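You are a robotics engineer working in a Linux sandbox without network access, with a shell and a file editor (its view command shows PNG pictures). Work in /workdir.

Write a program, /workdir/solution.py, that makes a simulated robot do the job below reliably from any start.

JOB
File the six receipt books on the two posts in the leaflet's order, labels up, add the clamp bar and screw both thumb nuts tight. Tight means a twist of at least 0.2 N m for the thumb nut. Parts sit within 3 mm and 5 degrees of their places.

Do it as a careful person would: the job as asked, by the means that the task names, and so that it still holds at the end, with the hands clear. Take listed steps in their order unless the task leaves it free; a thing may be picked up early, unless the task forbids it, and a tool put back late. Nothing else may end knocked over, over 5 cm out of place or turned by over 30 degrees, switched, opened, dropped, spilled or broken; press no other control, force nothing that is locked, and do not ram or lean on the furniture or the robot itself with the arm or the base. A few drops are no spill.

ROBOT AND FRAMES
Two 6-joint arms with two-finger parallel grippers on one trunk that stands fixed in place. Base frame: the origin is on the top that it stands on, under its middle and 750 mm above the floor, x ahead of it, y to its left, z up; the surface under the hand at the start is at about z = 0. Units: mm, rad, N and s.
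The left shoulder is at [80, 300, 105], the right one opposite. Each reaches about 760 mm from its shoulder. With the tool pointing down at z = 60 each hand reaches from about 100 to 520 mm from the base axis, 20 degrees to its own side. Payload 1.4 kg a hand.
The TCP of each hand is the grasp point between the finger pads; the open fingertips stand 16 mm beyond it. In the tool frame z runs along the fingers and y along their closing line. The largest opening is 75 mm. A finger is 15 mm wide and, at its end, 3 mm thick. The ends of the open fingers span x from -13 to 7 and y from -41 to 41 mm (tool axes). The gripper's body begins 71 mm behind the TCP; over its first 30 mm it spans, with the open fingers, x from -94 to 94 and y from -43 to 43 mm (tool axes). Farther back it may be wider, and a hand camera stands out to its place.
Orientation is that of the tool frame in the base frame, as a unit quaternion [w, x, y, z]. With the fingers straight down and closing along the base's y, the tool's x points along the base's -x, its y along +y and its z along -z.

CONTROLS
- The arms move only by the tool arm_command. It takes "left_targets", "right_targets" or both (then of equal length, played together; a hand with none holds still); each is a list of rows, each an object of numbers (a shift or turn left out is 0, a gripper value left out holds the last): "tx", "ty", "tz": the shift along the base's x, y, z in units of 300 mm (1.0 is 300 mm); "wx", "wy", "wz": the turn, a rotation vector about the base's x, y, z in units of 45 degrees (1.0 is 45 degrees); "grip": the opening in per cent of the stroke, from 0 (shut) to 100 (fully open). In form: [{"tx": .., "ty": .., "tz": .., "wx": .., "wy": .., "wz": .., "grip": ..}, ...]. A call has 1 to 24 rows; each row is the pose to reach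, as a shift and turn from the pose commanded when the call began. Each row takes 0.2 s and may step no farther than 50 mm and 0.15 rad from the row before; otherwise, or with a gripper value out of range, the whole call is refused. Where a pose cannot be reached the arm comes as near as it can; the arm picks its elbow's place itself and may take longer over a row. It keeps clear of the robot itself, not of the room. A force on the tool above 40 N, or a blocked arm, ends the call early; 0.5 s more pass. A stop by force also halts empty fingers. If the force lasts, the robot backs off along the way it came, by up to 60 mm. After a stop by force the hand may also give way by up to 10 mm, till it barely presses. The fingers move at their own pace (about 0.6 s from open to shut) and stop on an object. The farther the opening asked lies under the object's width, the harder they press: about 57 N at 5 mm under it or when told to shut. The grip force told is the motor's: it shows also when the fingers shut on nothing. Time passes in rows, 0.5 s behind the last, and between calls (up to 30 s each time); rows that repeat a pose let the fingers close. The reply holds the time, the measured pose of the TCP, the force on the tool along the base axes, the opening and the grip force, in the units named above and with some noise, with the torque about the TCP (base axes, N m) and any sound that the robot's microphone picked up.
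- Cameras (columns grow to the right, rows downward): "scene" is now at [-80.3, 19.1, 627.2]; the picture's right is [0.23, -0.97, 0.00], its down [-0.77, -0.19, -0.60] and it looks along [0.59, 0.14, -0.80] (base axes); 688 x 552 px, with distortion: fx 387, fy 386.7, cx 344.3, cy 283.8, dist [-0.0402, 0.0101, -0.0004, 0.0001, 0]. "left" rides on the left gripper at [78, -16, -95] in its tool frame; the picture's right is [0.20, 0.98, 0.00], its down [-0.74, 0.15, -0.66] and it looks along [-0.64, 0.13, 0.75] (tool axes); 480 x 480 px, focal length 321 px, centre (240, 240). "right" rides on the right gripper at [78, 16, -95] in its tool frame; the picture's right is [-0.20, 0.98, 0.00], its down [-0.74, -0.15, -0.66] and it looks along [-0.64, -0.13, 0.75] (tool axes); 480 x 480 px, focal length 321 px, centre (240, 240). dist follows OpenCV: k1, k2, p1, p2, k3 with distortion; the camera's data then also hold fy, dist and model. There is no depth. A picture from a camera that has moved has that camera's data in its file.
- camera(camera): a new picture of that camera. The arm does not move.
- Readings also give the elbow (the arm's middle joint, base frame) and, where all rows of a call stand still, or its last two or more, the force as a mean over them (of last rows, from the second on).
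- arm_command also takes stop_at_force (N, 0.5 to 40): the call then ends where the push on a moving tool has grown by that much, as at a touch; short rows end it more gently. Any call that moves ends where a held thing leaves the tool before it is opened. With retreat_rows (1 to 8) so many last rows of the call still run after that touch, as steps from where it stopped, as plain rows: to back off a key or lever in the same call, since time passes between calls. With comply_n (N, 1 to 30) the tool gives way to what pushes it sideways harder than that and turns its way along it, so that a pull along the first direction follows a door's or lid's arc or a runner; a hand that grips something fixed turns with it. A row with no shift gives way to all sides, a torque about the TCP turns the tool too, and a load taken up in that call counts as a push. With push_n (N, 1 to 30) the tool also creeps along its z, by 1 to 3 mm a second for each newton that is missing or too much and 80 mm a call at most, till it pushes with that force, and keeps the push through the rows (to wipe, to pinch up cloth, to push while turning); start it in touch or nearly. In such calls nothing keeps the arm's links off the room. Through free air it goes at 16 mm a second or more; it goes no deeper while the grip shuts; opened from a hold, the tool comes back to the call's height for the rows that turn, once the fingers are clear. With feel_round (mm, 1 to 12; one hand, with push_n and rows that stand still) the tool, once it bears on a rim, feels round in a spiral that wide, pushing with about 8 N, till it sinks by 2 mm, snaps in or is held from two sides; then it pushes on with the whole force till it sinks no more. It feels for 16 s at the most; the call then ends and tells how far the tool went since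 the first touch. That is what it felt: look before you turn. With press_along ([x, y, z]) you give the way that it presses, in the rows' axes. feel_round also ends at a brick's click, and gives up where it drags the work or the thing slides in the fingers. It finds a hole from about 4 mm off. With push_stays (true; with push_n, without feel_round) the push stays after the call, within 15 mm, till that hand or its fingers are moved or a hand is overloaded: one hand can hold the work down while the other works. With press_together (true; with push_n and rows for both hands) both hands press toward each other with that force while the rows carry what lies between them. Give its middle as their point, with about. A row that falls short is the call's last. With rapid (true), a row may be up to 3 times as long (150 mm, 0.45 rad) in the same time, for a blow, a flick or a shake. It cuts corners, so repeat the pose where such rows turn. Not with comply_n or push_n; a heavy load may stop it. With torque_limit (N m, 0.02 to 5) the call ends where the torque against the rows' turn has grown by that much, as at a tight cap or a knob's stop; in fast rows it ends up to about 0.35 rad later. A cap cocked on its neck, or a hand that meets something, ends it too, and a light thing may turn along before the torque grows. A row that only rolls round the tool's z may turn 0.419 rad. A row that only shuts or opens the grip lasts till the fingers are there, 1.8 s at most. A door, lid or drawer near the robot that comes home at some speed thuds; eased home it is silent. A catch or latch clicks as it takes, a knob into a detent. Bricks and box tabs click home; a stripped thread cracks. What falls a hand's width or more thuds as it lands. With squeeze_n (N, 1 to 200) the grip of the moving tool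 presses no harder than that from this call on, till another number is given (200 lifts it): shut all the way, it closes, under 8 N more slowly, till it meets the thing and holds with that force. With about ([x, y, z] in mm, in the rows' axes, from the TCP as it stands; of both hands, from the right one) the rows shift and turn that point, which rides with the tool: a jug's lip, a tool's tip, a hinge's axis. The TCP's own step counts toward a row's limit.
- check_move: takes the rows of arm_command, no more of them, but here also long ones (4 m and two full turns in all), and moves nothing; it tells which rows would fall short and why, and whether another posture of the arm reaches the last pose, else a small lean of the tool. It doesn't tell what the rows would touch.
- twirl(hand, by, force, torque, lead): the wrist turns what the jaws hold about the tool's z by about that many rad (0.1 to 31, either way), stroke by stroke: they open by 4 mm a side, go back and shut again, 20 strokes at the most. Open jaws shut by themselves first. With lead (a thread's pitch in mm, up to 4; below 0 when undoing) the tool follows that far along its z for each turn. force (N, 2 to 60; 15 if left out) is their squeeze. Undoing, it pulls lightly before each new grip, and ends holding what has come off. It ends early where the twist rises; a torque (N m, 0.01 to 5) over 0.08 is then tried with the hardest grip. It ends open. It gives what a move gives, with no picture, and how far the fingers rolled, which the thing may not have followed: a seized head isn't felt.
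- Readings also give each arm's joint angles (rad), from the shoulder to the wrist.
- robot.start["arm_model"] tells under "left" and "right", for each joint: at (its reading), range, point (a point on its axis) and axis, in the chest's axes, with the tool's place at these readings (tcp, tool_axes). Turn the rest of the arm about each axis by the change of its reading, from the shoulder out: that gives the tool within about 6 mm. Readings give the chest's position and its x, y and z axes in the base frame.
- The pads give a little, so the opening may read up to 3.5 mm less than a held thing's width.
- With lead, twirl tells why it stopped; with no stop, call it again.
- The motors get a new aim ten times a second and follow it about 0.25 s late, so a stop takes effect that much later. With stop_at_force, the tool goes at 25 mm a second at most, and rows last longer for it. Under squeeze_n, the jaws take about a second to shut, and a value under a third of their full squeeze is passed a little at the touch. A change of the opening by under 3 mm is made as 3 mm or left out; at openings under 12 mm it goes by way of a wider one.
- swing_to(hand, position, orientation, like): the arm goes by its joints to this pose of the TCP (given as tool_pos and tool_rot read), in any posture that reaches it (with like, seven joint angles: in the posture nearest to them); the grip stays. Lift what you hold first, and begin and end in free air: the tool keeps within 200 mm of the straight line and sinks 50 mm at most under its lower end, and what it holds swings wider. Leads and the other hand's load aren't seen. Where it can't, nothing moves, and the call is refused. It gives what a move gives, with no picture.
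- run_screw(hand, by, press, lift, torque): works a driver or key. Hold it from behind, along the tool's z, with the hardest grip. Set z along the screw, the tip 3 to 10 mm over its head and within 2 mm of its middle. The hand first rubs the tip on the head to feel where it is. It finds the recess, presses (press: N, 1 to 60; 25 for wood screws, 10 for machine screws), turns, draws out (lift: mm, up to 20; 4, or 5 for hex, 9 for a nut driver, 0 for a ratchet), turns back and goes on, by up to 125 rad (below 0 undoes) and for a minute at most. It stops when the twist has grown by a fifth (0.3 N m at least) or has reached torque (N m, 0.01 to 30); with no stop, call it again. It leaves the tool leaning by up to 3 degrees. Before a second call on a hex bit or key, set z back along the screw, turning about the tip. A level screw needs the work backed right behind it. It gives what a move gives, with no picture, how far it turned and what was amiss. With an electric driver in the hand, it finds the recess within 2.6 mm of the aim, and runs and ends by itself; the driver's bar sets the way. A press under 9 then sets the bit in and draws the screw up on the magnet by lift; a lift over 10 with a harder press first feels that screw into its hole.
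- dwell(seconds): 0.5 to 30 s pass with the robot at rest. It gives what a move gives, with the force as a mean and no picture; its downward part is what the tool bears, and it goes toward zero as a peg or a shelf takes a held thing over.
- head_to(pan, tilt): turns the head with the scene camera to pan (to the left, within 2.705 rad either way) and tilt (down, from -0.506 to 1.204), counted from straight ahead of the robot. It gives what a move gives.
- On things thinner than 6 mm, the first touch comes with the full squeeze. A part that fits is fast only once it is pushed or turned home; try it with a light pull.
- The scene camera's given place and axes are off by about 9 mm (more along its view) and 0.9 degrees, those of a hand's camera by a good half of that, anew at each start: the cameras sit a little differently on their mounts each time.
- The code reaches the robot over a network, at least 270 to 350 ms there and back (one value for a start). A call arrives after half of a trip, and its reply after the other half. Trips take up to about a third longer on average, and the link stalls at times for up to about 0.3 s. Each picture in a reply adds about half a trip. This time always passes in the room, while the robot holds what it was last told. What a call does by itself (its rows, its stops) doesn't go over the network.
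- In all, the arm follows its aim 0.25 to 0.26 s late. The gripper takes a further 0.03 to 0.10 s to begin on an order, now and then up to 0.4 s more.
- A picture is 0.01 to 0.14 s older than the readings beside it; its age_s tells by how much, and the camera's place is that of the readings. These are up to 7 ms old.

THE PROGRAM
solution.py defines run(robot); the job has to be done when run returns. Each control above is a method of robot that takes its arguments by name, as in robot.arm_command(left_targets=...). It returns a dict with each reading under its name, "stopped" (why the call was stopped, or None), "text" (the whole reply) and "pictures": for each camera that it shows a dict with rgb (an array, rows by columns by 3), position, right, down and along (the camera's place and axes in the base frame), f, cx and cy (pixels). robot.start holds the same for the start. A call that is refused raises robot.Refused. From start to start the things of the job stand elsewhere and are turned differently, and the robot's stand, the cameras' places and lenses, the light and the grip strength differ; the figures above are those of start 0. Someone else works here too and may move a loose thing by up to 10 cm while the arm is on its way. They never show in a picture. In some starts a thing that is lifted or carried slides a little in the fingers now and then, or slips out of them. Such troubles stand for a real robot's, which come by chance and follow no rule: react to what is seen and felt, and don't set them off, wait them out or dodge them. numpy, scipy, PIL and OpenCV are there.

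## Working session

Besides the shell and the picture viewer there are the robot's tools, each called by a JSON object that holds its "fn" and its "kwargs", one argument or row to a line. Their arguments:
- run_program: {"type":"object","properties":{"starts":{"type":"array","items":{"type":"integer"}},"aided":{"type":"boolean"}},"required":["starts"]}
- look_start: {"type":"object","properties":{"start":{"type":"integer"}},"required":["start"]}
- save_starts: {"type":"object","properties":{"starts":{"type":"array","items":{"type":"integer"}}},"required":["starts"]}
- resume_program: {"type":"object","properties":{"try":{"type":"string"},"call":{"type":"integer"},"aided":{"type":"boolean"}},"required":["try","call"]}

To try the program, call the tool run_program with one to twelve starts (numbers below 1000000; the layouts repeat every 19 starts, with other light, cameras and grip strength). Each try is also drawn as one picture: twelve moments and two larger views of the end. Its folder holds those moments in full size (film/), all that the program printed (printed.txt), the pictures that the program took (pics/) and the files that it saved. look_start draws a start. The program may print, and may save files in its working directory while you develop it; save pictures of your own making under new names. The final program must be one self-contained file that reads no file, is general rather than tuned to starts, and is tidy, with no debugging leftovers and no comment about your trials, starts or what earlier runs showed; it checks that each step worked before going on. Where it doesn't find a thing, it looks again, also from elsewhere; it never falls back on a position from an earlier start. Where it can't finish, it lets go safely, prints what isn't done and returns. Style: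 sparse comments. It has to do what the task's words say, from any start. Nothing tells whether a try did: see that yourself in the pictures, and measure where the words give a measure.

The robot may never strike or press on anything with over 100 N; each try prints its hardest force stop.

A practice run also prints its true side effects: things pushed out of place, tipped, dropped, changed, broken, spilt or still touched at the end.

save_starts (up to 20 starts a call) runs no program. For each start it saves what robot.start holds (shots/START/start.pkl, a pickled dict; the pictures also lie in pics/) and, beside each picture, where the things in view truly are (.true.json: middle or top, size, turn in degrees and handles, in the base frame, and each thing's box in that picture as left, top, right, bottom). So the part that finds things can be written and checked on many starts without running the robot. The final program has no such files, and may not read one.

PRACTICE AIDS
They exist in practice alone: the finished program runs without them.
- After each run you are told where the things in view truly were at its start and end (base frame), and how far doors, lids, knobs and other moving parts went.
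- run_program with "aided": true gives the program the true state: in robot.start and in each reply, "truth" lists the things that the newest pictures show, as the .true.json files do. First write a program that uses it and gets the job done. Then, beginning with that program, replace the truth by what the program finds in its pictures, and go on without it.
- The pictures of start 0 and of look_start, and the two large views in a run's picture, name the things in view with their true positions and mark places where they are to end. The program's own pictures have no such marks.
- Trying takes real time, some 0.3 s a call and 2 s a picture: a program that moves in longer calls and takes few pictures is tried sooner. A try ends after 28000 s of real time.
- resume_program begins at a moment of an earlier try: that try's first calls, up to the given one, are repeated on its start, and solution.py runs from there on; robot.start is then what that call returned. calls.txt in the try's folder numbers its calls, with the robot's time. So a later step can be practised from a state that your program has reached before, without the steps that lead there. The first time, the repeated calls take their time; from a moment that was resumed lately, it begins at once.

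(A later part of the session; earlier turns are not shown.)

```bash
cd /workdir && for s in 273 274 277 278 280; do echo "=== $s"; grep -n -B9 -A9 FAILED runs/029_start$s/debug.txt | cut -c1-170 | head -70; done
```

```text
=== 273
11-  43   88.5 place May book (332.5,212.6,7.8) yaw -108.1 up [ 0.04 -0.06] True
12-  43   88.5 place June book (447.4,-290.5,7.6) yaw -97.6 up [-0.02  0.1 ] True
13-  43   88.5 place first thumb nut (513.0,-263.0,4.1) yaw -4.1 up [1.06 0.57] False
14-  43   88.5 place second thumb nut (503.3,-333.5,4.5) yaw 85.4 up [15.96 -1.81] False
15-  43   88.5 January book (364.6,-282.5,8.1) yaw -93.8 up [0.02 0.05] right 4.7 [ 5.47 -0.   19.37] [-0.34  0.   -0.94] direct
16-  45   96.0    refit January book 0.93 231 [ 0.2  0.2  0.2 -0.3  0.4 -0.1]
17-  47   97.8    refit January book 0.91 243 [ 0.4  0.8 -0.2  0.4 -0.   0.3]
18-  51  107.5    at grasp [-0.   0.2  0.9  0.1  0.   0.1]
19-  52  109.0    opening 47.6 37.1
20:  53  111.3 FAILED January book stopped in row 4 (right hand): the held thing left the tool; the commanded pose is now the measured one
21-  64  135.5    examine January book [ 362.45 -282.4    15.45] 
22-        0.98 (363.6,-284.2,8.3) yaw -93.9 up [-0.34  0.25] 
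23-        0.98 (363.6,-284.2,8.3) yaw -93.9 up [-0.34  0.25] 
24-        0.98 (363.6,-284.2,8.3) yaw -93.9 up [-0.34  0.25] 
25-        0.98 (363.6,-284.2,8.3) yaw -93.9 up [-0.34  0.25]
26-  64  135.5 January book (363.6,-284.2,8.3) yaw -93.9 up [-0.34  0.25] right 4.7 [ 5.47 -0.   19.37] [-0.34  0.   -0.94] direct
27-  66  141.3    refit January book 0.92 238 [-0.1  0.5  0.1  0.1  0.7 -0. ]
28-  68  143.2    refit January book 0.89 243 [ 0.6  1.4 -0.5  0.1  0.   0.3]
29-  72  153.4    at grasp [ 0.1 -0.3  0.4 -0.1 -0.3  0.1]
--
50- 104  225.3    base 0.71 266 [ 4.8 -0.8 -1.4 -0.2 -0.  -0. ]
51- 104  225.3    posts 0.79 135 [-0.2  0.1 -0.   0.   0.   0. ]
52- 108  239.7       peck [0. 0.] [ 0.69 -1.26] [3.2  2.02] [-0.7 -0.8 -0.3] [ 1.6 -1.6  5. ]
53- 109  245.2       peck [-2.5  0. ] [-3.27  0.04] [-10.22  -9.72] [ 0.2  0.3 -0.6] [ 0.9 -0.5 -0.4]
54- 111  246.7    hold 0.8 196 [ 0.3 -0.2 -0.7  0.   0.9 -0.2] 47.6 40.3 0.0
55- 111  246.7       sunk [  4.05  -1.36 -23.33] [  4.01  -1.5  -20.97]
56- 112  249.8    down [ 4.4 -0.5  4.5  0.7  0.4  0.1] [ 3.6 -3.2  1.6]
57- 113  254.1    shaken [ 4.6 -0.5  4.5  0.8  0.6  0.1] [-2.3  2.4 -0.3]
58- 116  258.2    seated 0.9 [ 6.1  0.8  6.9  4.1  0.3 -0.2]
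59: 116  258.2 FAILED February book it does not sit
60- 127  282.9    examine February book [441.94 -21.66  28.  ] 
61-        0.88 (437.2,-20.4,30.0) yaw 176.2 up [1.06 0.12] 
62-        0.88 (437.2,-20.4,30.0) yaw 176.2 up [1.06 0.12] 
63-        0.88 (437.3,-20.3,29.9) yaw 176.2 up [1.02 0.05] 
64-        0.88 (437.2,-20.4,30.0) yaw 176.2 up [1.05 0.1 ]
65- 127  282.9 CHECKPOINT 127 February book
66- 127  282.9 March book (254.3,243.3,8.2) yaw -110.1 up [-0.03  0.01] left 5.0 [21.47 -0.   19.37] [-0.34  0.   -0.94] direct
67- 131  296.1    refit March book 0.97 242 [ 1.9 -0.   1.6  0.3  0.1  0. ]
68- 133  298.0    refit March book 0.93 242 [-0.9 -0.3 -0.4  0.1  0.1  0. ]
--
112- 205  459.1    seated 0.97 [-2.   1.4  1.3  1.5 -0.3  0.3]
113- 205  459.1 CHECKPOINT 205 May book
114- 205  459.1 June book (447.4,-290.5,7.6) yaw -97.6 up [-0.02  0.1 ] right 4.6 [ 5.47 -0.   19.37] [-0.34  0.   -0.94] direct
115- 210  475.1    refit June book 0.98 234 [-0.3  0.6  0.3 -0.1  0.8 -0.1]
116- 212  477.2    refit June book 0.93 243 [ 0.5  0.2 -0.2  0.1 -0.4  0. ]
117- 216  487.6    at grasp [ 0.5 -0.4  2.1  0.  -0.3  0.1]
118- 217  489.3    opening 47.7 37.0
119- 219  491.1    hold 0.91 214 [-0.1 -0.1 -2.4  0.  -0.2  0. ] 47.7 36.8 0.0
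120- 219  491.1    shift [ -5.55 -69.78   0.  ]
121: 220  495.6 FAILED June book stopped in row 11 (right hand): the held thing left the tool; the commanded pose is now the measured one
122- 230  515.8    examine June book [ 435.42 -188.49   13.6 ] 
123-        0.97 (435.2,-189.2,8.6) yaw -149.5 up [1.15 7.8 ] 
124-        0.97 (435.2,-189.2,8.6) yaw -149.5 up [1.14 7.79] 
125-        0.97 (435.2,-189.2,8.6) yaw -149.5 up [1.13 7.8 ] 
126-        0.97 (435.2,-189.2,8.6) yaw -149.5 up [1.14 7.79]
127- 230  515.8 June book (435.2,-189.2,8.6) yaw -149.5 up [1.15 7.8 ] right 3.8 [ 8.   -0.   18.86] [-0.5   0.   -0.87] direct
128- 232  519.7    refit June book 0.93 243 [ 0.4  1.6 -0.3  0.4 -0.2  0.2]
129- 234  521.6    refit June book 0.95 243 [ 0.3 -0.2 -0.4  0.1  0.  -0.1]
130- 238  531.4    at grasp [ 0.4  0.   0.5 -0.  -0.3  0.1]
=== 274
39-  81  173.6    shift [-3.01 39.89  0.  ]
40-  84  181.2    hold 0.84 202 [-0.1  0.   0.2  0.2 -0.2 -0.1] 47.5 38.9 0.0
41-  84  181.2    base 0.75 267 [ 1.2  0.1  0.6 -0.2  0.3 -0.1]
42-  84  181.2    posts 0.76 137 [-0.4  0.1 -0.1 -0.   0.  -0. ]
43-  87  192.4       peck [0. 0.] [-0.98  0.65] [-7.38 -7.37] [ 0.3  0.  -0.2] [ 0.1 -0.3 -0.1]
44-  89  193.9    hold 0.86 202 [ 0.2 -0.2 -0.6 -0.1  0.1 -0.1] 47.5 39.1 0.0
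45-  89  193.9       sunk [  1.68  -1.08 -20.91] [  1.67  -1.19 -20.21]
46-  90  197.0    down [ 1.8  1.3  2.1  0.1  0.3 -0. ] [ 6.2 -4.   6. ]
47-  93  201.1    seated 0.92 [ 5.5 -1.   4.7  3.8  0.3 -0.1]
48:  93  201.1 FAILED February book it does not sit
49- 103  224.3    examine February book [447.05  25.06  28.  ] 
50-        0.88 (444.6,26.2,31.6) yaw -176.3 up [1.17 0.24] 
51-        0.88 (444.6,26.2,31.6) yaw -176.3 up [1.17 0.25] 
52-        0.88 (444.6,26.2,31.6) yaw -176.3 up [1.18 0.23] 
53-        0.88 (444.6,26.2,31.6) yaw -176.3 up [1.17 0.25]
54- 103  224.3 CHECKPOINT 103 February book
55- 106  224.3 March book (227.8,277.7,8.2) yaw -167.1 up [0.1  0.03] left 8.6 [-32.    -0.    18.86] [-0.5   0.   -0.87] direct
56- 109  230.4    refit March book 0.95 195 [-0.2 -0.4  1.4 -1.5  0.   0.4]
57- 111  232.3    refit March book 0.93 214 [ 2.2 -0.  -1.2  1.4  0.6  0.1]
--
67- 126  265.9       sunk [  0.1    0.77 -19.6 ] [  0.1    1.06 -19.47]
68- 127  268.4    down [ 0.   2.  10.7  0.6  0.2  0.2] [ 3.1 -2.9  1.2]
69- 130  272.0    seated 0.95 [ 2.1  1.4  1.2  0.5 -1.4  0.2]
70- 130  272.0 CHECKPOINT 130 March book
71- 130  272.0 April book (264.8,-254.8,8.3) yaw -91.1 up [-0.01  0.08] right 5.7 [45.47 -0.   19.37] [-0.34  0.   -0.94] direct
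72- 135  287.8    refit April book 0.9 242 [-1.   0.2  0.3 -0.2  1.   0.1]
73- 137  289.6    refit April book 0.92 242 [ 0.1  0.1 -0.  -0.1  0.   0. ]
74- 141  299.6    at grasp [ 0.5 -0.3  0.6  0.3 -0.3 -0.1]
75- 142  301.0    opening 47.9 38.6
76: 143  303.8 FAILED April book stopped in row 4 (right hand): the held thing left the tool; the commanded pose is now the measured one
77- 153  325.6    examine April book [ 262.98 -256.09   15.8 ] 
78-        0.99 (264.5,-257.3,8.5) yaw -90.3 up [-0.09  0.13] 
79-        0.99 (264.5,-257.3,8.5) yaw -90.3 up [-0.09  0.13] 
80-        0.99 (264.5,-257.3,8.5) yaw -90.3 up [-0.09  0.13] 
81-        0.99 (264.5,-257.3,8.5) yaw -90.3 up [-0.09  0.13]
82- 153  325.6 April book (264.5,-257.3,8.5) yaw -90.3 up [-0.09  0.13] right 5.7 [45.47 -0.   19.37] [-0.34  0.   -0.94] direct
83- 155  331.3    refit April book 0.93 242 [-2.3 -0.1  0.4 -0.2  1.1 -0. ]
84- 157  333.1    refit April book 0.92 242 [ 0.1  1.  -0.2  0.1 -0.1  0.2]
85- 161  343.0    at grasp [-0.1  1.2 -0.5  0.1  0.3 -0. ]
=== 277
139-        0.42 (336.5,139.2,16.3) yaw 90.6 up [57.29  0.58] 
140-        0.39 (336.5,138.5,18.1) yaw 89.2 up [56.79 -0.88] 
141-        0.39 (336.4,122.9,17.6) yaw 91.4 up [56.97  1.7 ] 
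142-        0.39 (336.5,117.3,17.4) yaw 91.3 up [56.98  1.54]
143- 238  556.5    examine clamp bar [348.51 139.31  16.26] 
144-        0.54 (358.5,160.6,25.1) yaw 89.5 up [-4.34  0.07] 
145-        0.53 (359.6,144.5,23.8) yaw 90.0 up [-4.1   0.43] 
146-        0.49 (383.9,79.7,99.2) yaw 141.3 up [-3.59 -8.17] 
147-        0.44 (381.4,150.4,5.8) yaw 88.6 up [-6.2   0.79]
148: 241  570.1 FAILED clamp bar no hand can take it
149- 248  585.2    examine clamp bar [401.17 292.49  11.51] 
150-        0.60 (404.2,287.6,20.5) yaw -0.3 up [ -0.35 -54.02] 
151-        0.46 (396.3,279.7,7.6) yaw 179.6 up [ 0.64 54.73] 
152-        0.40 (374.0,289.1,3.0) yaw 1.4 up [-4.17  1.7 ] 
153-        0.40 (373.5,289.8,2.0) yaw 1.5 up [-3.06  1.36]
154- 250  597.8 clamp bar (404.2,287.6,20.5) yaw -0.3 up [ -0.35 -54.02] left 5.5 [-32.    15.39  -5.82] [ 0.   -0.95  0.31] RELAY
155- 252  603.1    refit clamp bar 0.69 106 [-15.9   0.5   0.   -8.1  -0.1  -0.1]
156- 254  605.1    refit clamp bar 0.72 113 [-6.1  0.3 -2.7 -5.1 -2.8  0.2]
157- 258  614.8    at grasp [-0.2 -0.7  0.2 -0.1  0.2  0.4]
=== 278
79- 141  323.9       sunk [ -1.87   0.03 -16.03] [ -1.88  -0.56 -15.97]
80- 142  326.4    down [-1.1 -0.4 -0.4 -0.7 -0.3  0.3] [0.5 0.1 4.1]
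81- 145  330.1    seated 0.95 [-1.7 -0.2  1.2 -0.4  0.4  0.2]
82- 145  330.1 CHECKPOINT 145 April book
83- 145  330.1 May book (318.0,317.0,8.1) yaw -91.8 up [-0.02 -0.1 ] left 1.9 [-2.78  0.   19.42] [ 0.17  0.   -0.98] direct
84- 147  336.0    refit May book 0.95 225 [-0.3 -0.8  0.4  1.   0.4  0.1]
85- 149  337.9    refit May book 0.96 227 [ 0.5 -0.5 -0.6 -0.2  0.1 -0.2]
86- 153  348.2    at grasp [0.  0.1 0.5 0.3 0.2 0. ]
87- 154  351.0    opening 0.0 0.1
88: 154  351.0 FAILED May book the fingers missed it
89- 164  371.6    examine May book [251.9  333.96  16.3 ] 
90-        0.95 (252.6,333.6,7.9) yaw -93.8 up [-0.83 -0.09] 
91-        0.95 (252.6,333.6,7.9) yaw -93.8 up [-0.83 -0.09] 
92-        0.95 (252.6,333.7,7.9) yaw -93.8 up [-0.84 -0.1 ] 
93-        0.95 (252.6,333.6,7.9) yaw -93.8 up [-0.84 -0.1 ]
94- 164  371.6 May book (252.6,333.6,7.9) yaw -93.8 up [-0.83 -0.09] left 2.2 [-2.78  0.   19.42] [ 0.17  0.   -0.98] direct
95- 166  375.3    refit May book 0.99 224 [-0.6  0.1 -0.   1.1  1.4  0.4]
96- 168  377.2    refit May book 0.96 234 [ 0.9 -1.1 -0.1 -0.3  0.1 -0.2]
97- 172  387.5    at grasp [-1.   0.9  0.2  0.   0.1  0.4]
=== 280
105- 193  430.9    down [ 0.3  0.1  0.4 -0.  -0.  -0.2] [ 1.3 -0.1  1.8]
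106- 196  434.2    seated 0.99 [0.4 0.7 1.  0.4 0.9 0. ]
107- 196  434.2 CHECKPOINT 196 May book
108- 198  440.2 June book (434.5,-273.7,7.8) yaw -12.7 up [ 0.14 -0.06] right 1.2 [ 0.  0. 19.] [ 0.  0. -1.] RELAY
109- 200  446.1    refit June book 0.97 223 [ 0.4 -0.2  1.   0.3  1.1 -0. ]
110- 202  448.0    refit June book 0.95 228 [-0.1 -0.9 -0.1  0.  -0.2 -0.2]
111- 206  457.6    at grasp [ 0.8  0.4  1.3 -0.2 -0.4  0.2]
112- 207  459.2    opening 47.7 36.0
113- 209  461.1    hold 0.92 203 [-0.5  0.2 31.6  0.   0.5  0.1] 41.2 0.0 0.0
114: 209  461.1 FAILED June book it slipped
115- 219  483.1    examine June book [ 438.45 -279.97    8.54] 
116-        0.99 (435.1,-275.8,6.7) yaw -13.2 up [0.39 0.23] 
117-        0.99 (435.1,-275.8,6.7) yaw -13.2 up [0.38 0.25] 
118-        0.99 (435.1,-275.8,6.7) yaw -13.2 up [0.37 0.24] 
119-        0.99 (435.1,-275.8,6.7) yaw -13.2 up [0.39 0.25]
120- 221  488.7 June book (435.1,-275.8,6.7) yaw -13.2 up [0.39 0.23] right 1.2 [ 0.  0. 19.] [ 0.  0. -1.] RELAY
121- 223  494.6    refit June book 0.97 221 [-0.1  1.1  1.9  0.6  0.9  0. ]
122- 225  496.6    refit June book 0.92 231 [-0.5  0.8  0.1  0.3 -0.6  0.1]
123- 229  506.6    at grasp [ 0.2  0.   0.8  0.2 -0.4  0.1]
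```

```bash
cd /workdir && sed -n '125,215p' runs/029_start277/debug.txt | cut -c1-190; cat runs/029_start277/printed.txt | head; ls runs/029_start277
```

```text
 207  473.9 CHECKPOINT 207 June book
 211  484.2    examine clamp bar [395.73 275.24  14.  ] 
        0.63 (400.1,288.5,15.3) yaw 0.0 up [  0.24 -56.95] 
        0.43 (406.6,279.3,12.8) yaw 177.8 up [ 0.95 54.94] 
        0.40 (405.9,281.2,9.3) yaw -178.0 up [-0.65 54.38] 
        0.36 (379.4,291.6,5.9) yaw 3.6 up [ 1.   -0.06]
 213  495.9 clamp bar (400.1,288.5,15.3) yaw 0.0 up [  0.24 -56.95] left 4.5 [32. 16.  2.] [ 0. -1. -0.] RELAY
 215  501.0    refit clamp bar 0.71 94 [ 7.8 -1.2 -2.   2.9 -3.6 -1.7]
 217  502.7    refit clamp bar 0.48 92 [ 0.6 -0.7 -1.7  3.9  0.6  0.8]
 221  513.2    at grasp [-0.2 -0.6  1.   0.3  0.   0.1]
 222  514.6    opening 0.0 20.0
 224  516.3    hold 0.6 76 [ 6.9 -3.4  2.3 -2.4  6.8  0.1] 0.0 19.5 0.0
 228  527.9    laid (256.0,87.0,11.0) yaw 24.7 up [ 19.24 -33.49] [-0.6 -0.3 -4.  -0.  -0.2 -0.2] [0.4 2.  5.9]
 234  538.1    examine clamp bar [259.27  79.76  12.09] 
        0.42 (336.5,139.2,16.3) yaw 90.6 up [57.29  0.58] 
        0.39 (336.5,138.5,18.1) yaw 89.2 up [56.79 -0.88] 
        0.39 (336.4,122.9,17.6) yaw 91.4 up [56.97  1.7 ] 
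        0.39 (336.5,117.3,17.4) yaw 91.3 up [56.98  1.54]
 238  556.5    examine clamp bar [348.51 139.31  16.26] 
        0.54 (358.5,160.6,25.1) yaw 89.5 up [-4.34  0.07] 
        0.53 (359.6,144.5,23.8) yaw 90.0 up [-4.1   0.43] 
        0.49 (383.9,79.7,99.2) yaw 141.3 up [-3.59 -8.17] 
        0.44 (381.4,150.4,5.8) yaw 88.6 up [-6.2   0.79]
 241  570.1 FAILED clamp bar no hand can take it
 248  585.2    examine clamp bar [401.17 292.49  11.51] 
        0.60 (404.2,287.6,20.5) yaw -0.3 up [ -0.35 -54.02] 
        0.46 (396.3,279.7,7.6) yaw 179.6 up [ 0.64 54.73] 
        0.40 (374.0,289.1,3.0) yaw 1.4 up [-4.17  1.7 ] 
        0.40 (373.5,289.8,2.0) yaw 1.5 up [-3.06  1.36]
 250  597.8 clamp bar (404.2,287.6,20.5) yaw -0.3 up [ -0.35 -54.02] left 5.5 [-32.    15.39  -5.82] [ 0.   -0.95  0.31] RELAY
 252  603.1    refit clamp bar 0.69 106 [-15.9   0.5   0.   -8.1  -0.1  -0.1]
 254  605.1    refit clamp bar 0.72 113 [-6.1  0.3 -2.7 -5.1 -2.8  0.2]
 258  614.8    at grasp [-0.2 -0.7  0.2 -0.1  0.2  0.4]
 259  617.3    opening 3.1 34.3
 261  618.9    hold 0.85 32 [ 5.4  0.3  5.3  3.  -6.9  0.4] 3.1 34.8 0.0
 265  630.6    laid (240.0,67.2,9.3) yaw 4.7 up [ -0.19 -34.46] [ 2.8 -1.9 -0.8 -1.  -1.  -0.6] [-0.1 -0.1  1.9]
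 271  640.2    examine clamp bar [242.61  57.7   11.92] 
        0.89 (236.6,63.1,0.8) yaw 179.6 up [-0.4   0.37] 
        0.89 (236.6,63.1,0.8) yaw 179.6 up [-0.41  0.38] 
        0.89 (236.6,63.1,0.9) yaw 179.6 up [-0.39  0.34] 
        0.89 (236.6,63.1,0.8) yaw -0.4 up [-0.42  0.39]
 271  640.2 clamp bar (236.6,63.1,0.8) yaw 179.6 up [-0.4   0.37] left 2.2 [ 0.   0.  24.5] [ 0.  0. -1.] direct
 273  653.4    refit clamp bar 0.92 140 [ 1.8  1.6 -2.   3.2 -0.9  0. ]
 275  655.1    refit clamp bar 0.93 140 [-0.1 -0.5  1.  -0.1  1.   0.1]
 279  665.1    at grasp [-0.2  0.9 -0.1  0.   0.1  0.1]
 280  667.2    opening 12.5 34.8
 282  668.9    hold 0.64 79 [ 0.2  0.4  0.1  0.1 -0.1  0.2] 12.5 34.2 0.0
 282  668.9    shift [34.76 19.79  0.  ]
 285  679.4    hold 0.76 78 [ 1.7  0.4 -1.3 -3.9  2.1 -0.1] 12.5 33.9 0.0
 285  679.4    base 0.88 292 [-0.9  1.6  0.4  0.   0.   0.4]
 285  679.4    posts 0.77 30 [-0.2  0.3  0.1 -0.  -0.  -0.5]
 288  691.2       peck [0. 0.] [-0.19  0.1 ] [-8.31 -8.28] [-0.  -0.3 -0. ] [ 1.1 -0.1 -0.6]
 290  692.7    hold 0.71 79 [-0.1 -0.2  0.1 -0.  -0.  -0.2] 12.5 34.6 0.0
 290  692.7       sunk [  0.3    0.07 -14.64] [  0.3    0.37 -14.46]
 291  694.6    down [-0.2  0.5  0.4  0.3 -0.2  0.3] [-3.7  0.9 -0.3]
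 292  698.9    shaken [ 0.2  0.3  0.3  0.1 -0.2  0.1] [-0.9  1.1  1.1]
 295  701.1    seated 0.93 [-0.3  0.4 -1.4  2.8  0.2  0. ]
 295  701.1 CHECKPOINT 295 clamp bar
 301  718.3    examine first thumb nut [466.83 -85.56  14.  ] 
        0.90 (462.5,-84.4,8.1) yaw -0.7 up [0.4  0.15] 
        0.87 (462.5,-84.4,8.1) yaw 1.3 up [0.52 0.15] 
        0.86 (462.5,-84.4,8.1) yaw 15.0 up [0.54 0.07] 
        0.86 (462.4,-84.4,8.2) yaw 2.2 up [0.47 0.16]
 301  718.3 first thumb nut (462.5,-84.4,8.1) yaw -0.7 up [0.4  0.15] left 4.0 [-4.    6.93 21.86] [ 0.25 -0.43 -0.87] direct
 306  735.9    refit first thumb nut 0.98 79 [ 3.5 -1.   3.1 -0.1  0.1  0. ]
 308  737.7    refit first thumb nut 0.94 80 [-1.9 -1.4  0.7 -0.  -0.   0. ]
 312  747.9    at grasp [ 0.6 -0.3  1.9 -0.1 -0.  -0.1]
 313  749.1    opening 22.8 57.3
 315  750.8    hold 0.9 52 [-2.1  0.5 -1.3 -1.1 -0.9  0.6] 22.8 57.0 0.8
 315  750.8    shift [ -0.09 -10.     0.  ]
 318  760.3    hold 0.82 52 [-0.  -0.   0.   0.1 -0.2 -0.1] 22.8 57.0 0.8
 318  760.3    base 0.83 307 [ 1.3 -1.8  0.   0.   0.1  0.8]
 318  760.3    posts 0.82 22 [-0.2  0.1 -0.  -0.  -0.   0. ]
 322  774.4       peck [0. 0.] [0.16 0.62] [-6.28] [0.1 0.1 0.1] [0.4 0.3 1.2]
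 323  774.4    hold 0.92 52 [ 0.  -0.1  0.   0.3 -0.1 -0.2] 22.8 57.4 0.8
 323  774.4    base 0.85 271 [0.1 0.5 0.5 0.2 0.  0.4]
 323  774.4    posts 0.75 11 [-0.1  0.1 -0.1  0.  -0.  -0. ]
 323  774.4       sunk [ 1.02  0.09 -6.91]
 324  778.6    nut turned (-40.2,14.2,96.6) yaw 75.0 up [-0.69  0.34] [ 6.  -0.1  3.6]
 327  781.1    seated 0.95 [ 0.2 -0.   4.5 -0.5 -0.2 -0. ]
 327  781.1 screw first thumb nut 3.2509446024360615 left [ 0.26  0.   -0.97] 149.99999999999997
 330  788.9    base 0.82 148 [-0.3  1.6  0.3  0.7 -0.  -0.7]
 330  788.9    posts 0.0 0 [0. 0. 0. 0. 0. 0.]
 330  788.9    nut seen 0.8 [-0.   0.3  5.1 -1.   0.5  0. ]
 335  803.8       stroke 0 149.7 [-1.  -0.8 -1. ] [-9.1  1.4 -0.2] [-0.08, -0.33, 0.11] 22.3 56.6 None
 339  818.1       stroke 0 149.7 [-0.9 -0.8 -0.8] [-10.6   1.6   0.3] [-0.02, -0.35, 0.03] 23.8 56.8 None
 343  832.3       stroke 0 149.5 [-0.4 -0.3 -0.9] [-5.8  1.1  0.4] [-0.02, -0.38, 0.09] 24.0 56.8 None
 347  846.0       stroke 0 149.9 [-0.6  0.1 -0.9] [-9.2  1.6  0.8] [0.03, -0.07, 0.06] 22.6 57.5 None
 351  859.8       stroke 0 149.4 [-0.7 -0.1 -2.6] [-7.6  2.2  0.7] [0.06, -0.33, 0.06] 24.0 56.5 None
 355  873.9       stroke 0 149.4 [-0.7  0.4 -0.2] [-1.4 -0.1 -0.3] [0.06, 0.28, 0.14] 24.0 57.0 None
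 359  887.8       stroke 0 149.8 [-0.9  0.   0.1] [-5.8  2.   0.2] [-0.09, -0.3, 0.1] 22.6 57.4 None
calls.txt
debug.txt
film
film.png
log.pkl
pics
printed.txt
solution.py
state_110.pkl
state_133.pkl
state_159.pkl
state_185.pkl
state_207.pkl
state_295.pkl
state_408.pkl
state_46.pkl
state_533.pkl
state_547.pkl
state_561.pkl
state_86.pkl
```

```bash
cd /workdir && for d in runs/*_start*; do s=${d##*start}; l=$((s % 19)); if [ $l = 7 ] || [ $l = 11 ]; then if grep -q "clamp bar (" $d/debug.txt 2>/dev/null; then echo "=== $d layout $l"; sed -n '/CHECKPOINT.*June/,/CHECKPOINT.*clamp/p' $d/debug.txt | grep -E "clamp bar \(|refit|opening|FAILED|hold|laid" | cut -c1-150 | head -24; fi; fi; done 2>&1 | tail -150; cat /tmp/tr.py
```

```text
=== runs/022_start121 layout 7
 225  548.1 clamp bar (505.1,133.0,6.9) yaw 72.4 up [ 54.05 -16.96] left 7.1 [-32.    15.39  -5.82] [ 0.   -0.95  0.31] RELAY
 228  556.3    refit clamp bar 0.87 106 [  6.1  13.6 -18.4  -1.2  -8.5  -0.9]
 230  558.4    refit clamp bar 0.71 100 [-3.1 -7.6 13.8  3.3  8.1  1.6]
 235  570.2    opening 3.1 51.5
 237  571.9    hold 0.98 43 [ 6.1  0.6  9.6 -0.6  4.   0.3] 2.8 51.7
 241  583.1    laid (220.0,7.8,8.8) yaw -3.4 up [ -0.11 -37.31] [ 0.2 -0.4 -1.9 -0.1 -0.1 -0.1] [ 0.4 -0.6  1.9]
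 257  623.5 clamp bar (252.1,-39.9,1.1) yaw -1.8 up [-0.53 -0.21] right 3.8 [-8.    0.   24.86] [ 0.5   0.   -0.87] direct
 261  637.9    refit clamp bar 0.74 131 [ 4.3 -3.4  0.2  0.5  0.1  0.2]
 263  639.7    refit clamp bar 0.73 128 [ 1.5 -0.3 -1.2  0.1 -0.3  0.3]
 268  651.0    opening 12.4 35.6
 270  652.6    hold 0.74 66 [ 1.1 -0.6 -1.8 -1.2  0.2  0.7] 12.4 35.7
 273  661.2    hold 0.69 66 [-0.  -0.   0.3 -0.2  0.   0. ] 12.4 36.5
 281  702.2    hold 0.74 64 [ 0.8 -0.2 -1.4  1.4  5.3 -1. ] 12.4 35.2
 285  706.5 FAILED clamp bar it does not sit
=== runs/022_start125 layout 11
=== runs/025_start197 layout 7
 232  523.2 clamp bar (504.2,133.0,8.4) yaw 71.2 up [ 53.47 -18.2 ] left 7.1 [-32.    15.39  -5.82] [ 0.   -0.95  0.31] RELAY
 235  531.6    refit clamp bar 0.91 124 [  7.1  14.1 -20.5  -4.  -13.1   0.3]
 237  533.8    refit clamp bar 0.51 130 [ 1.  -3.1  6.1  4.5  6.4  0.9]
 242  545.9    opening 3.0 48.4
 244  547.6    hold 0.92 46 [12.   0.2  8.7 -0.3  0.2  0.3] 3.0 48.8
 248  559.0    laid (220.0,7.8,6.2) yaw -0.6 up [ -0.13 -37.03] [ 2.8 -2.6 -0.3 -1.  -0.5 -0.3] [-0.8  0.5  1.7]
 257  581.2 clamp bar (220.9,5.7,2.4) yaw -0.3 up [ 0.15 -0.3 ] right 3.8 [-8.    0.   24.86] [ 0.5   0.   -0.87] direct
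 260  585.9    refit clamp bar 0.82 131 [ 2.   1.  -0.7  1.1 -0.2  0.2]
 262  587.8    refit clamp bar 0.8 129 [ 0.7 -0.5  0.4 -0.4  0.1 -0.3]
 267  599.3    opening 12.4 36.9
 269  601.0    hold 0.73 63 [ 0.  -0.4 -1.6 -1.1 -0.3  0.3] 12.4 36.9
 272  610.1    hold 0.68 67 [ 2.5  0.2 -0.1 -0.4  1.   1.2] 12.4 35.8
 277  624.8    hold 0.74 68 [-0.2 -0.4  0.5  1.2  0.  -0.5] 12.4 35.8
=== runs/025_start201 layout 11
=== runs/026_start235 layout 7
=== runs/026_start239 layout 11
=== runs/027_start254 layout 7
 216  452.1 clamp bar (503.9,132.4,8.8) yaw 71.2 up [ 53.23 -18.05] left 7.1 [-32.    15.39  -5.82] [ 0.   -0.95  0.31] RELAY
 219  464.2    refit clamp bar 0.82 110 [-1.3  2.9 -0.4  0.6  0.8  0.4]
 221  465.9    refit clamp bar 0.95 112 [ 0.5  1.1 -1.9  0.8 -2.  -0.1]
 226  477.2    opening 3.4 46.2
 228  478.8    hold 1.0 25 [-1.7  0.1 -0.1  0.4  0.   1. ] 3.4 46.2 0.0
 232  489.5    laid (220.1,7.7,6.4) yaw -1.4 up [ -0.36 -36.54] [ 0.6 -2.6 -0.9 -0.8 -0.9 -0.4] [-0.8  0.3  1.2]
 241  510.9 clamp bar (220.4,6.7,2.7) yaw -2.5 up [0.46 0.67] right 3.8 [-8.    0.   24.86] [ 0.5   0.   -0.87] direct
 244  519.9    refit clamp bar 0.87 131 [ 0.5  1.3  0.6  0.3 -0.4  0.2]
 246  521.6    refit clamp bar 0.76 129 [ 2.3 -1.2 -0.6 -1.5 -0.  -0.3]
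 251  532.9    opening 12.3 36.6
 253  534.5    hold 0.75 63 [ 1.3  0.1 -2.8 -2.3 -1.2  0.9] 12.3 36.6 0.0
 256  543.8    hold 0.79 62 [-0.8  0.   0.5 -0.2 -0.7 -0.3] 12.3 36.0 0.0
 260  553.0    hold 0.74 62 [ 0.7 -0.1 -0.1 -0.1  1.   0.7] 12.3 35.7 0.0
=== runs/027_start258 layout 11
 237  539.6 clamp bar (372.0,289.9,9.7) yaw -0.9 up [ -0.89 -55.9 ] left 5.6 [-32.    15.39  -5.82] [ 0.   -0.95  0.31] RELAY
 239  543.4    refit clamp bar 0.85 106 [-10.5  -2.2   1.9 -12.8  -1.2  -0.1]
 241  545.7    refit clamp bar 0.75 110 [ 2.5  0.3 -1.8  1.   0.9  0.3]
 246  557.0    opening 3.6 37.3
 248  558.6    hold 0.8 17 [-9.2  0.1  2.4 -0.6 -0.5  0.4] 3.6 37.2 0.0
 252  570.7    laid (240.0,67.8,5.9) yaw -0.1 up [ -0.15 -37.29] [ 2.3 -1.9 -1.2 -0.6 -0.4 -0.1] [-1.1  0.4  3.7]
 258  580.3 clamp bar (239.0,69.3,0.4) yaw 178.8 up [-0.39 -1.81] left 2.2 [ 0.   0.  24.5] [ 0.  0. -1.] direct
 260  592.6    refit clamp bar 0.87 140 [ 1.4  1.3 -0.5  0.5  0.2  0.2]
 262  594.6    refit clamp bar 0.89 140 [ 0.3 -0.3 -0.2  0.6  0.  -0.1]
 267  606.5    opening 12.3 31.2
 269  608.1    hold 0.77 75 [ 0.4  0.3 -1.   0.9 -0.6  0.2] 12.3 31.4 0.0
 272  618.0    hold 0.79 73 [ 0.1  0.1  0.  -3.9  0.4  0.1] 12.3 31.8 0.0
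 278  634.3    hold 0.79 73 [ 0.6 -0.1 -0.6  0.6  1.7 -0.5] 12.3 31.6 0.0
=== runs/029_start273 layout 7
 275  596.1 clamp bar (504.0,132.6,7.5) yaw 71.3 up [ 53.56 -18.03] left 7.1 [-32.    15.39  -5.82] [ 0.   -0.95  0.31] RELAY
 278  608.9    refit clamp bar 0.81 110 [-1.1  2.   0.4 -1.4  1.8 -0.3]
 280  610.7    refit clamp bar 0.81 110 [ 0.3  1.5 -0.5  0.9  0.1  0.3]
 285  622.1    opening 3.3 45.3
 287  623.7    hold 0.96 28 [ 0.6  0.2  0.6  0.2 -1.6  0.6] 3.2 44.8 0.0
 291  635.1    laid (220.0,7.7,6.5) yaw 0.5 up [ -0.2 -36.7] [ 0.1 -3.3  0.2 -0.7  0.2 -0.4] [-1.6 -0.1  1.3]
 300  656.9 clamp bar (220.6,2.7,2.2) yaw 0.3 up [-0.34 -1.93] right 3.8 [-8.    0.   24.86] [ 0.5   0.   -0.87] direct
 303  666.7    refit clamp bar 0.82 142 [ 0.4  1.3  0.2 -0.3  0.5  0.4]
 305  668.6    refit clamp bar 0.88 131 [ 0.6 -0.6  0.4 -2.7  0.2 -0.4]
 310  680.0    opening 12.3 36.9
 312  681.6    hold 0.69 61 [ 0.3 -0.1  0.2 -0.1 -0.3 -0.1] 12.3 36.5 0.0
 315  691.1    hold 0.78 62 [ 0.1 -0.1  0.  -0.  -0.3  0. ] 12.3 36.4 0.0
 321  707.4    hold 0.66 61 [ 0.  -0.2 -0.1 -0.1 -0.1 -0.2] 12.3 36.4 0.0
=== runs/029_start277 layout 11
 213  495.9 clamp bar (400.1,288.5,15.3) yaw 0.0 up [  0.24 -56.95] left 4.5 [32. 16.  2.] [ 0. -1. -0.] RELAY
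 215  501.0    refit clamp bar 0.71 94 [ 7.8 -1.2 -2.   2.9 -3.6 -1.7]
 217  502.7    refit clamp bar 0.48 92 [ 0.6 -0.7 -1.7  3.9  0.6  0.8]
 222  514.6    opening 0.0 20.0
 224  516.3    hold 0.6 76 [ 6.9 -3.4  2.3 -2.4  6.8  0.1] 0.0 19.5 0.0
 228  527.9    laid (256.0,87.0,11.0) yaw 24.7 up [ 19.24 -33.49] [-0.6 -0.3 -4.  -0.  -0.2 -0.2] [0.4 2.  5.9]
 241  570.1 FAILED clamp bar no hand can take it
 250  597.8 clamp bar (404.2,287.6,20.5) yaw -0.3 up [ -0.35 -54.02] left 5.5 [-32.    15.39  -5.82] [ 0.   -0.95  0.31] RELAY
 252  603.1    refit clamp bar 0.69 106 [-15.9   0.5   0.   -8.1  -0.1  -0.1]
 254  605.1    refit clamp bar 0.72 113 [-6.1  0.3 -2.7 -5.1 -2.8  0.2]
 259  617.3    opening 3.1 34.3
 261  618.9    hold 0.85 32 [ 5.4  0.3  5.3  3.  -6.9  0.4] 3.1 34.8 0.0
 265  630.6    laid (240.0,67.2,9.3) yaw 4.7 up [ -0.19 -34.46] [ 2.8 -1.9 -0.8 -1.  -1.  -0.6] [-0.1 -0.1  1.9]
 271  640.2 clamp bar (236.6,63.1,0.8) yaw 179.6 up [-0.4   0.37] left 2.2 [ 0.   0.  24.5] [ 0.  0. -1.] direct
 273  653.4    refit clamp bar 0.92 140 [ 1.8  1.6 -2.   3.2 -0.9  0. ]
 275  655.1    refit clamp bar 0.93 140 [-0.1 -0.5  1.  -0.1  1.   0.1]
 280  667.2    opening 12.5 34.8
 282  668.9    hold 0.64 79 [ 0.2  0.4  0.1  0.1 -0.1  0.2] 12.5 34.2 0.0
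 285  679.4    hold 0.76 78 [ 1.7  0.4 -1.3 -3.9  2.1 -0.1] 12.5 33.9 0.0
 290  692.7    hold 0.71 79 [-0.1 -0.2  0.1 -0.  -0.  -0.2] 12.5 34.6 0.0
exec(open('/workdir/dev/load.py').read())
import sys
run,a,b=sys.argv[1],int(sys.argv[2]),int(sys.argv[3])
names=sys.argv[4].split(',')
st,L=loadlog(run)
for i in range(a,min(b,len(L))):
    n,k,r=L[i]
    side='left' if 'left_targets' in k else 'right' if 'right_targets' in k else None
    T=[(t['name'][:9],np.round(t['centre']).astype(int).tolist(),t.get('yaw')) for t in r.get('truth',[]) if any(x in t['name'] for x in names)]
    extra={x:v for x,v in k.items() if 'targets' not in x}
    print(i+1,n[:6],side and len(k[side+'_targets']),extra,side and (r[side+'_ft_torque'],r[side+'_wrist_force'],r[side+'_opening']),T,(r.get('stopped') or '')[:50])
```

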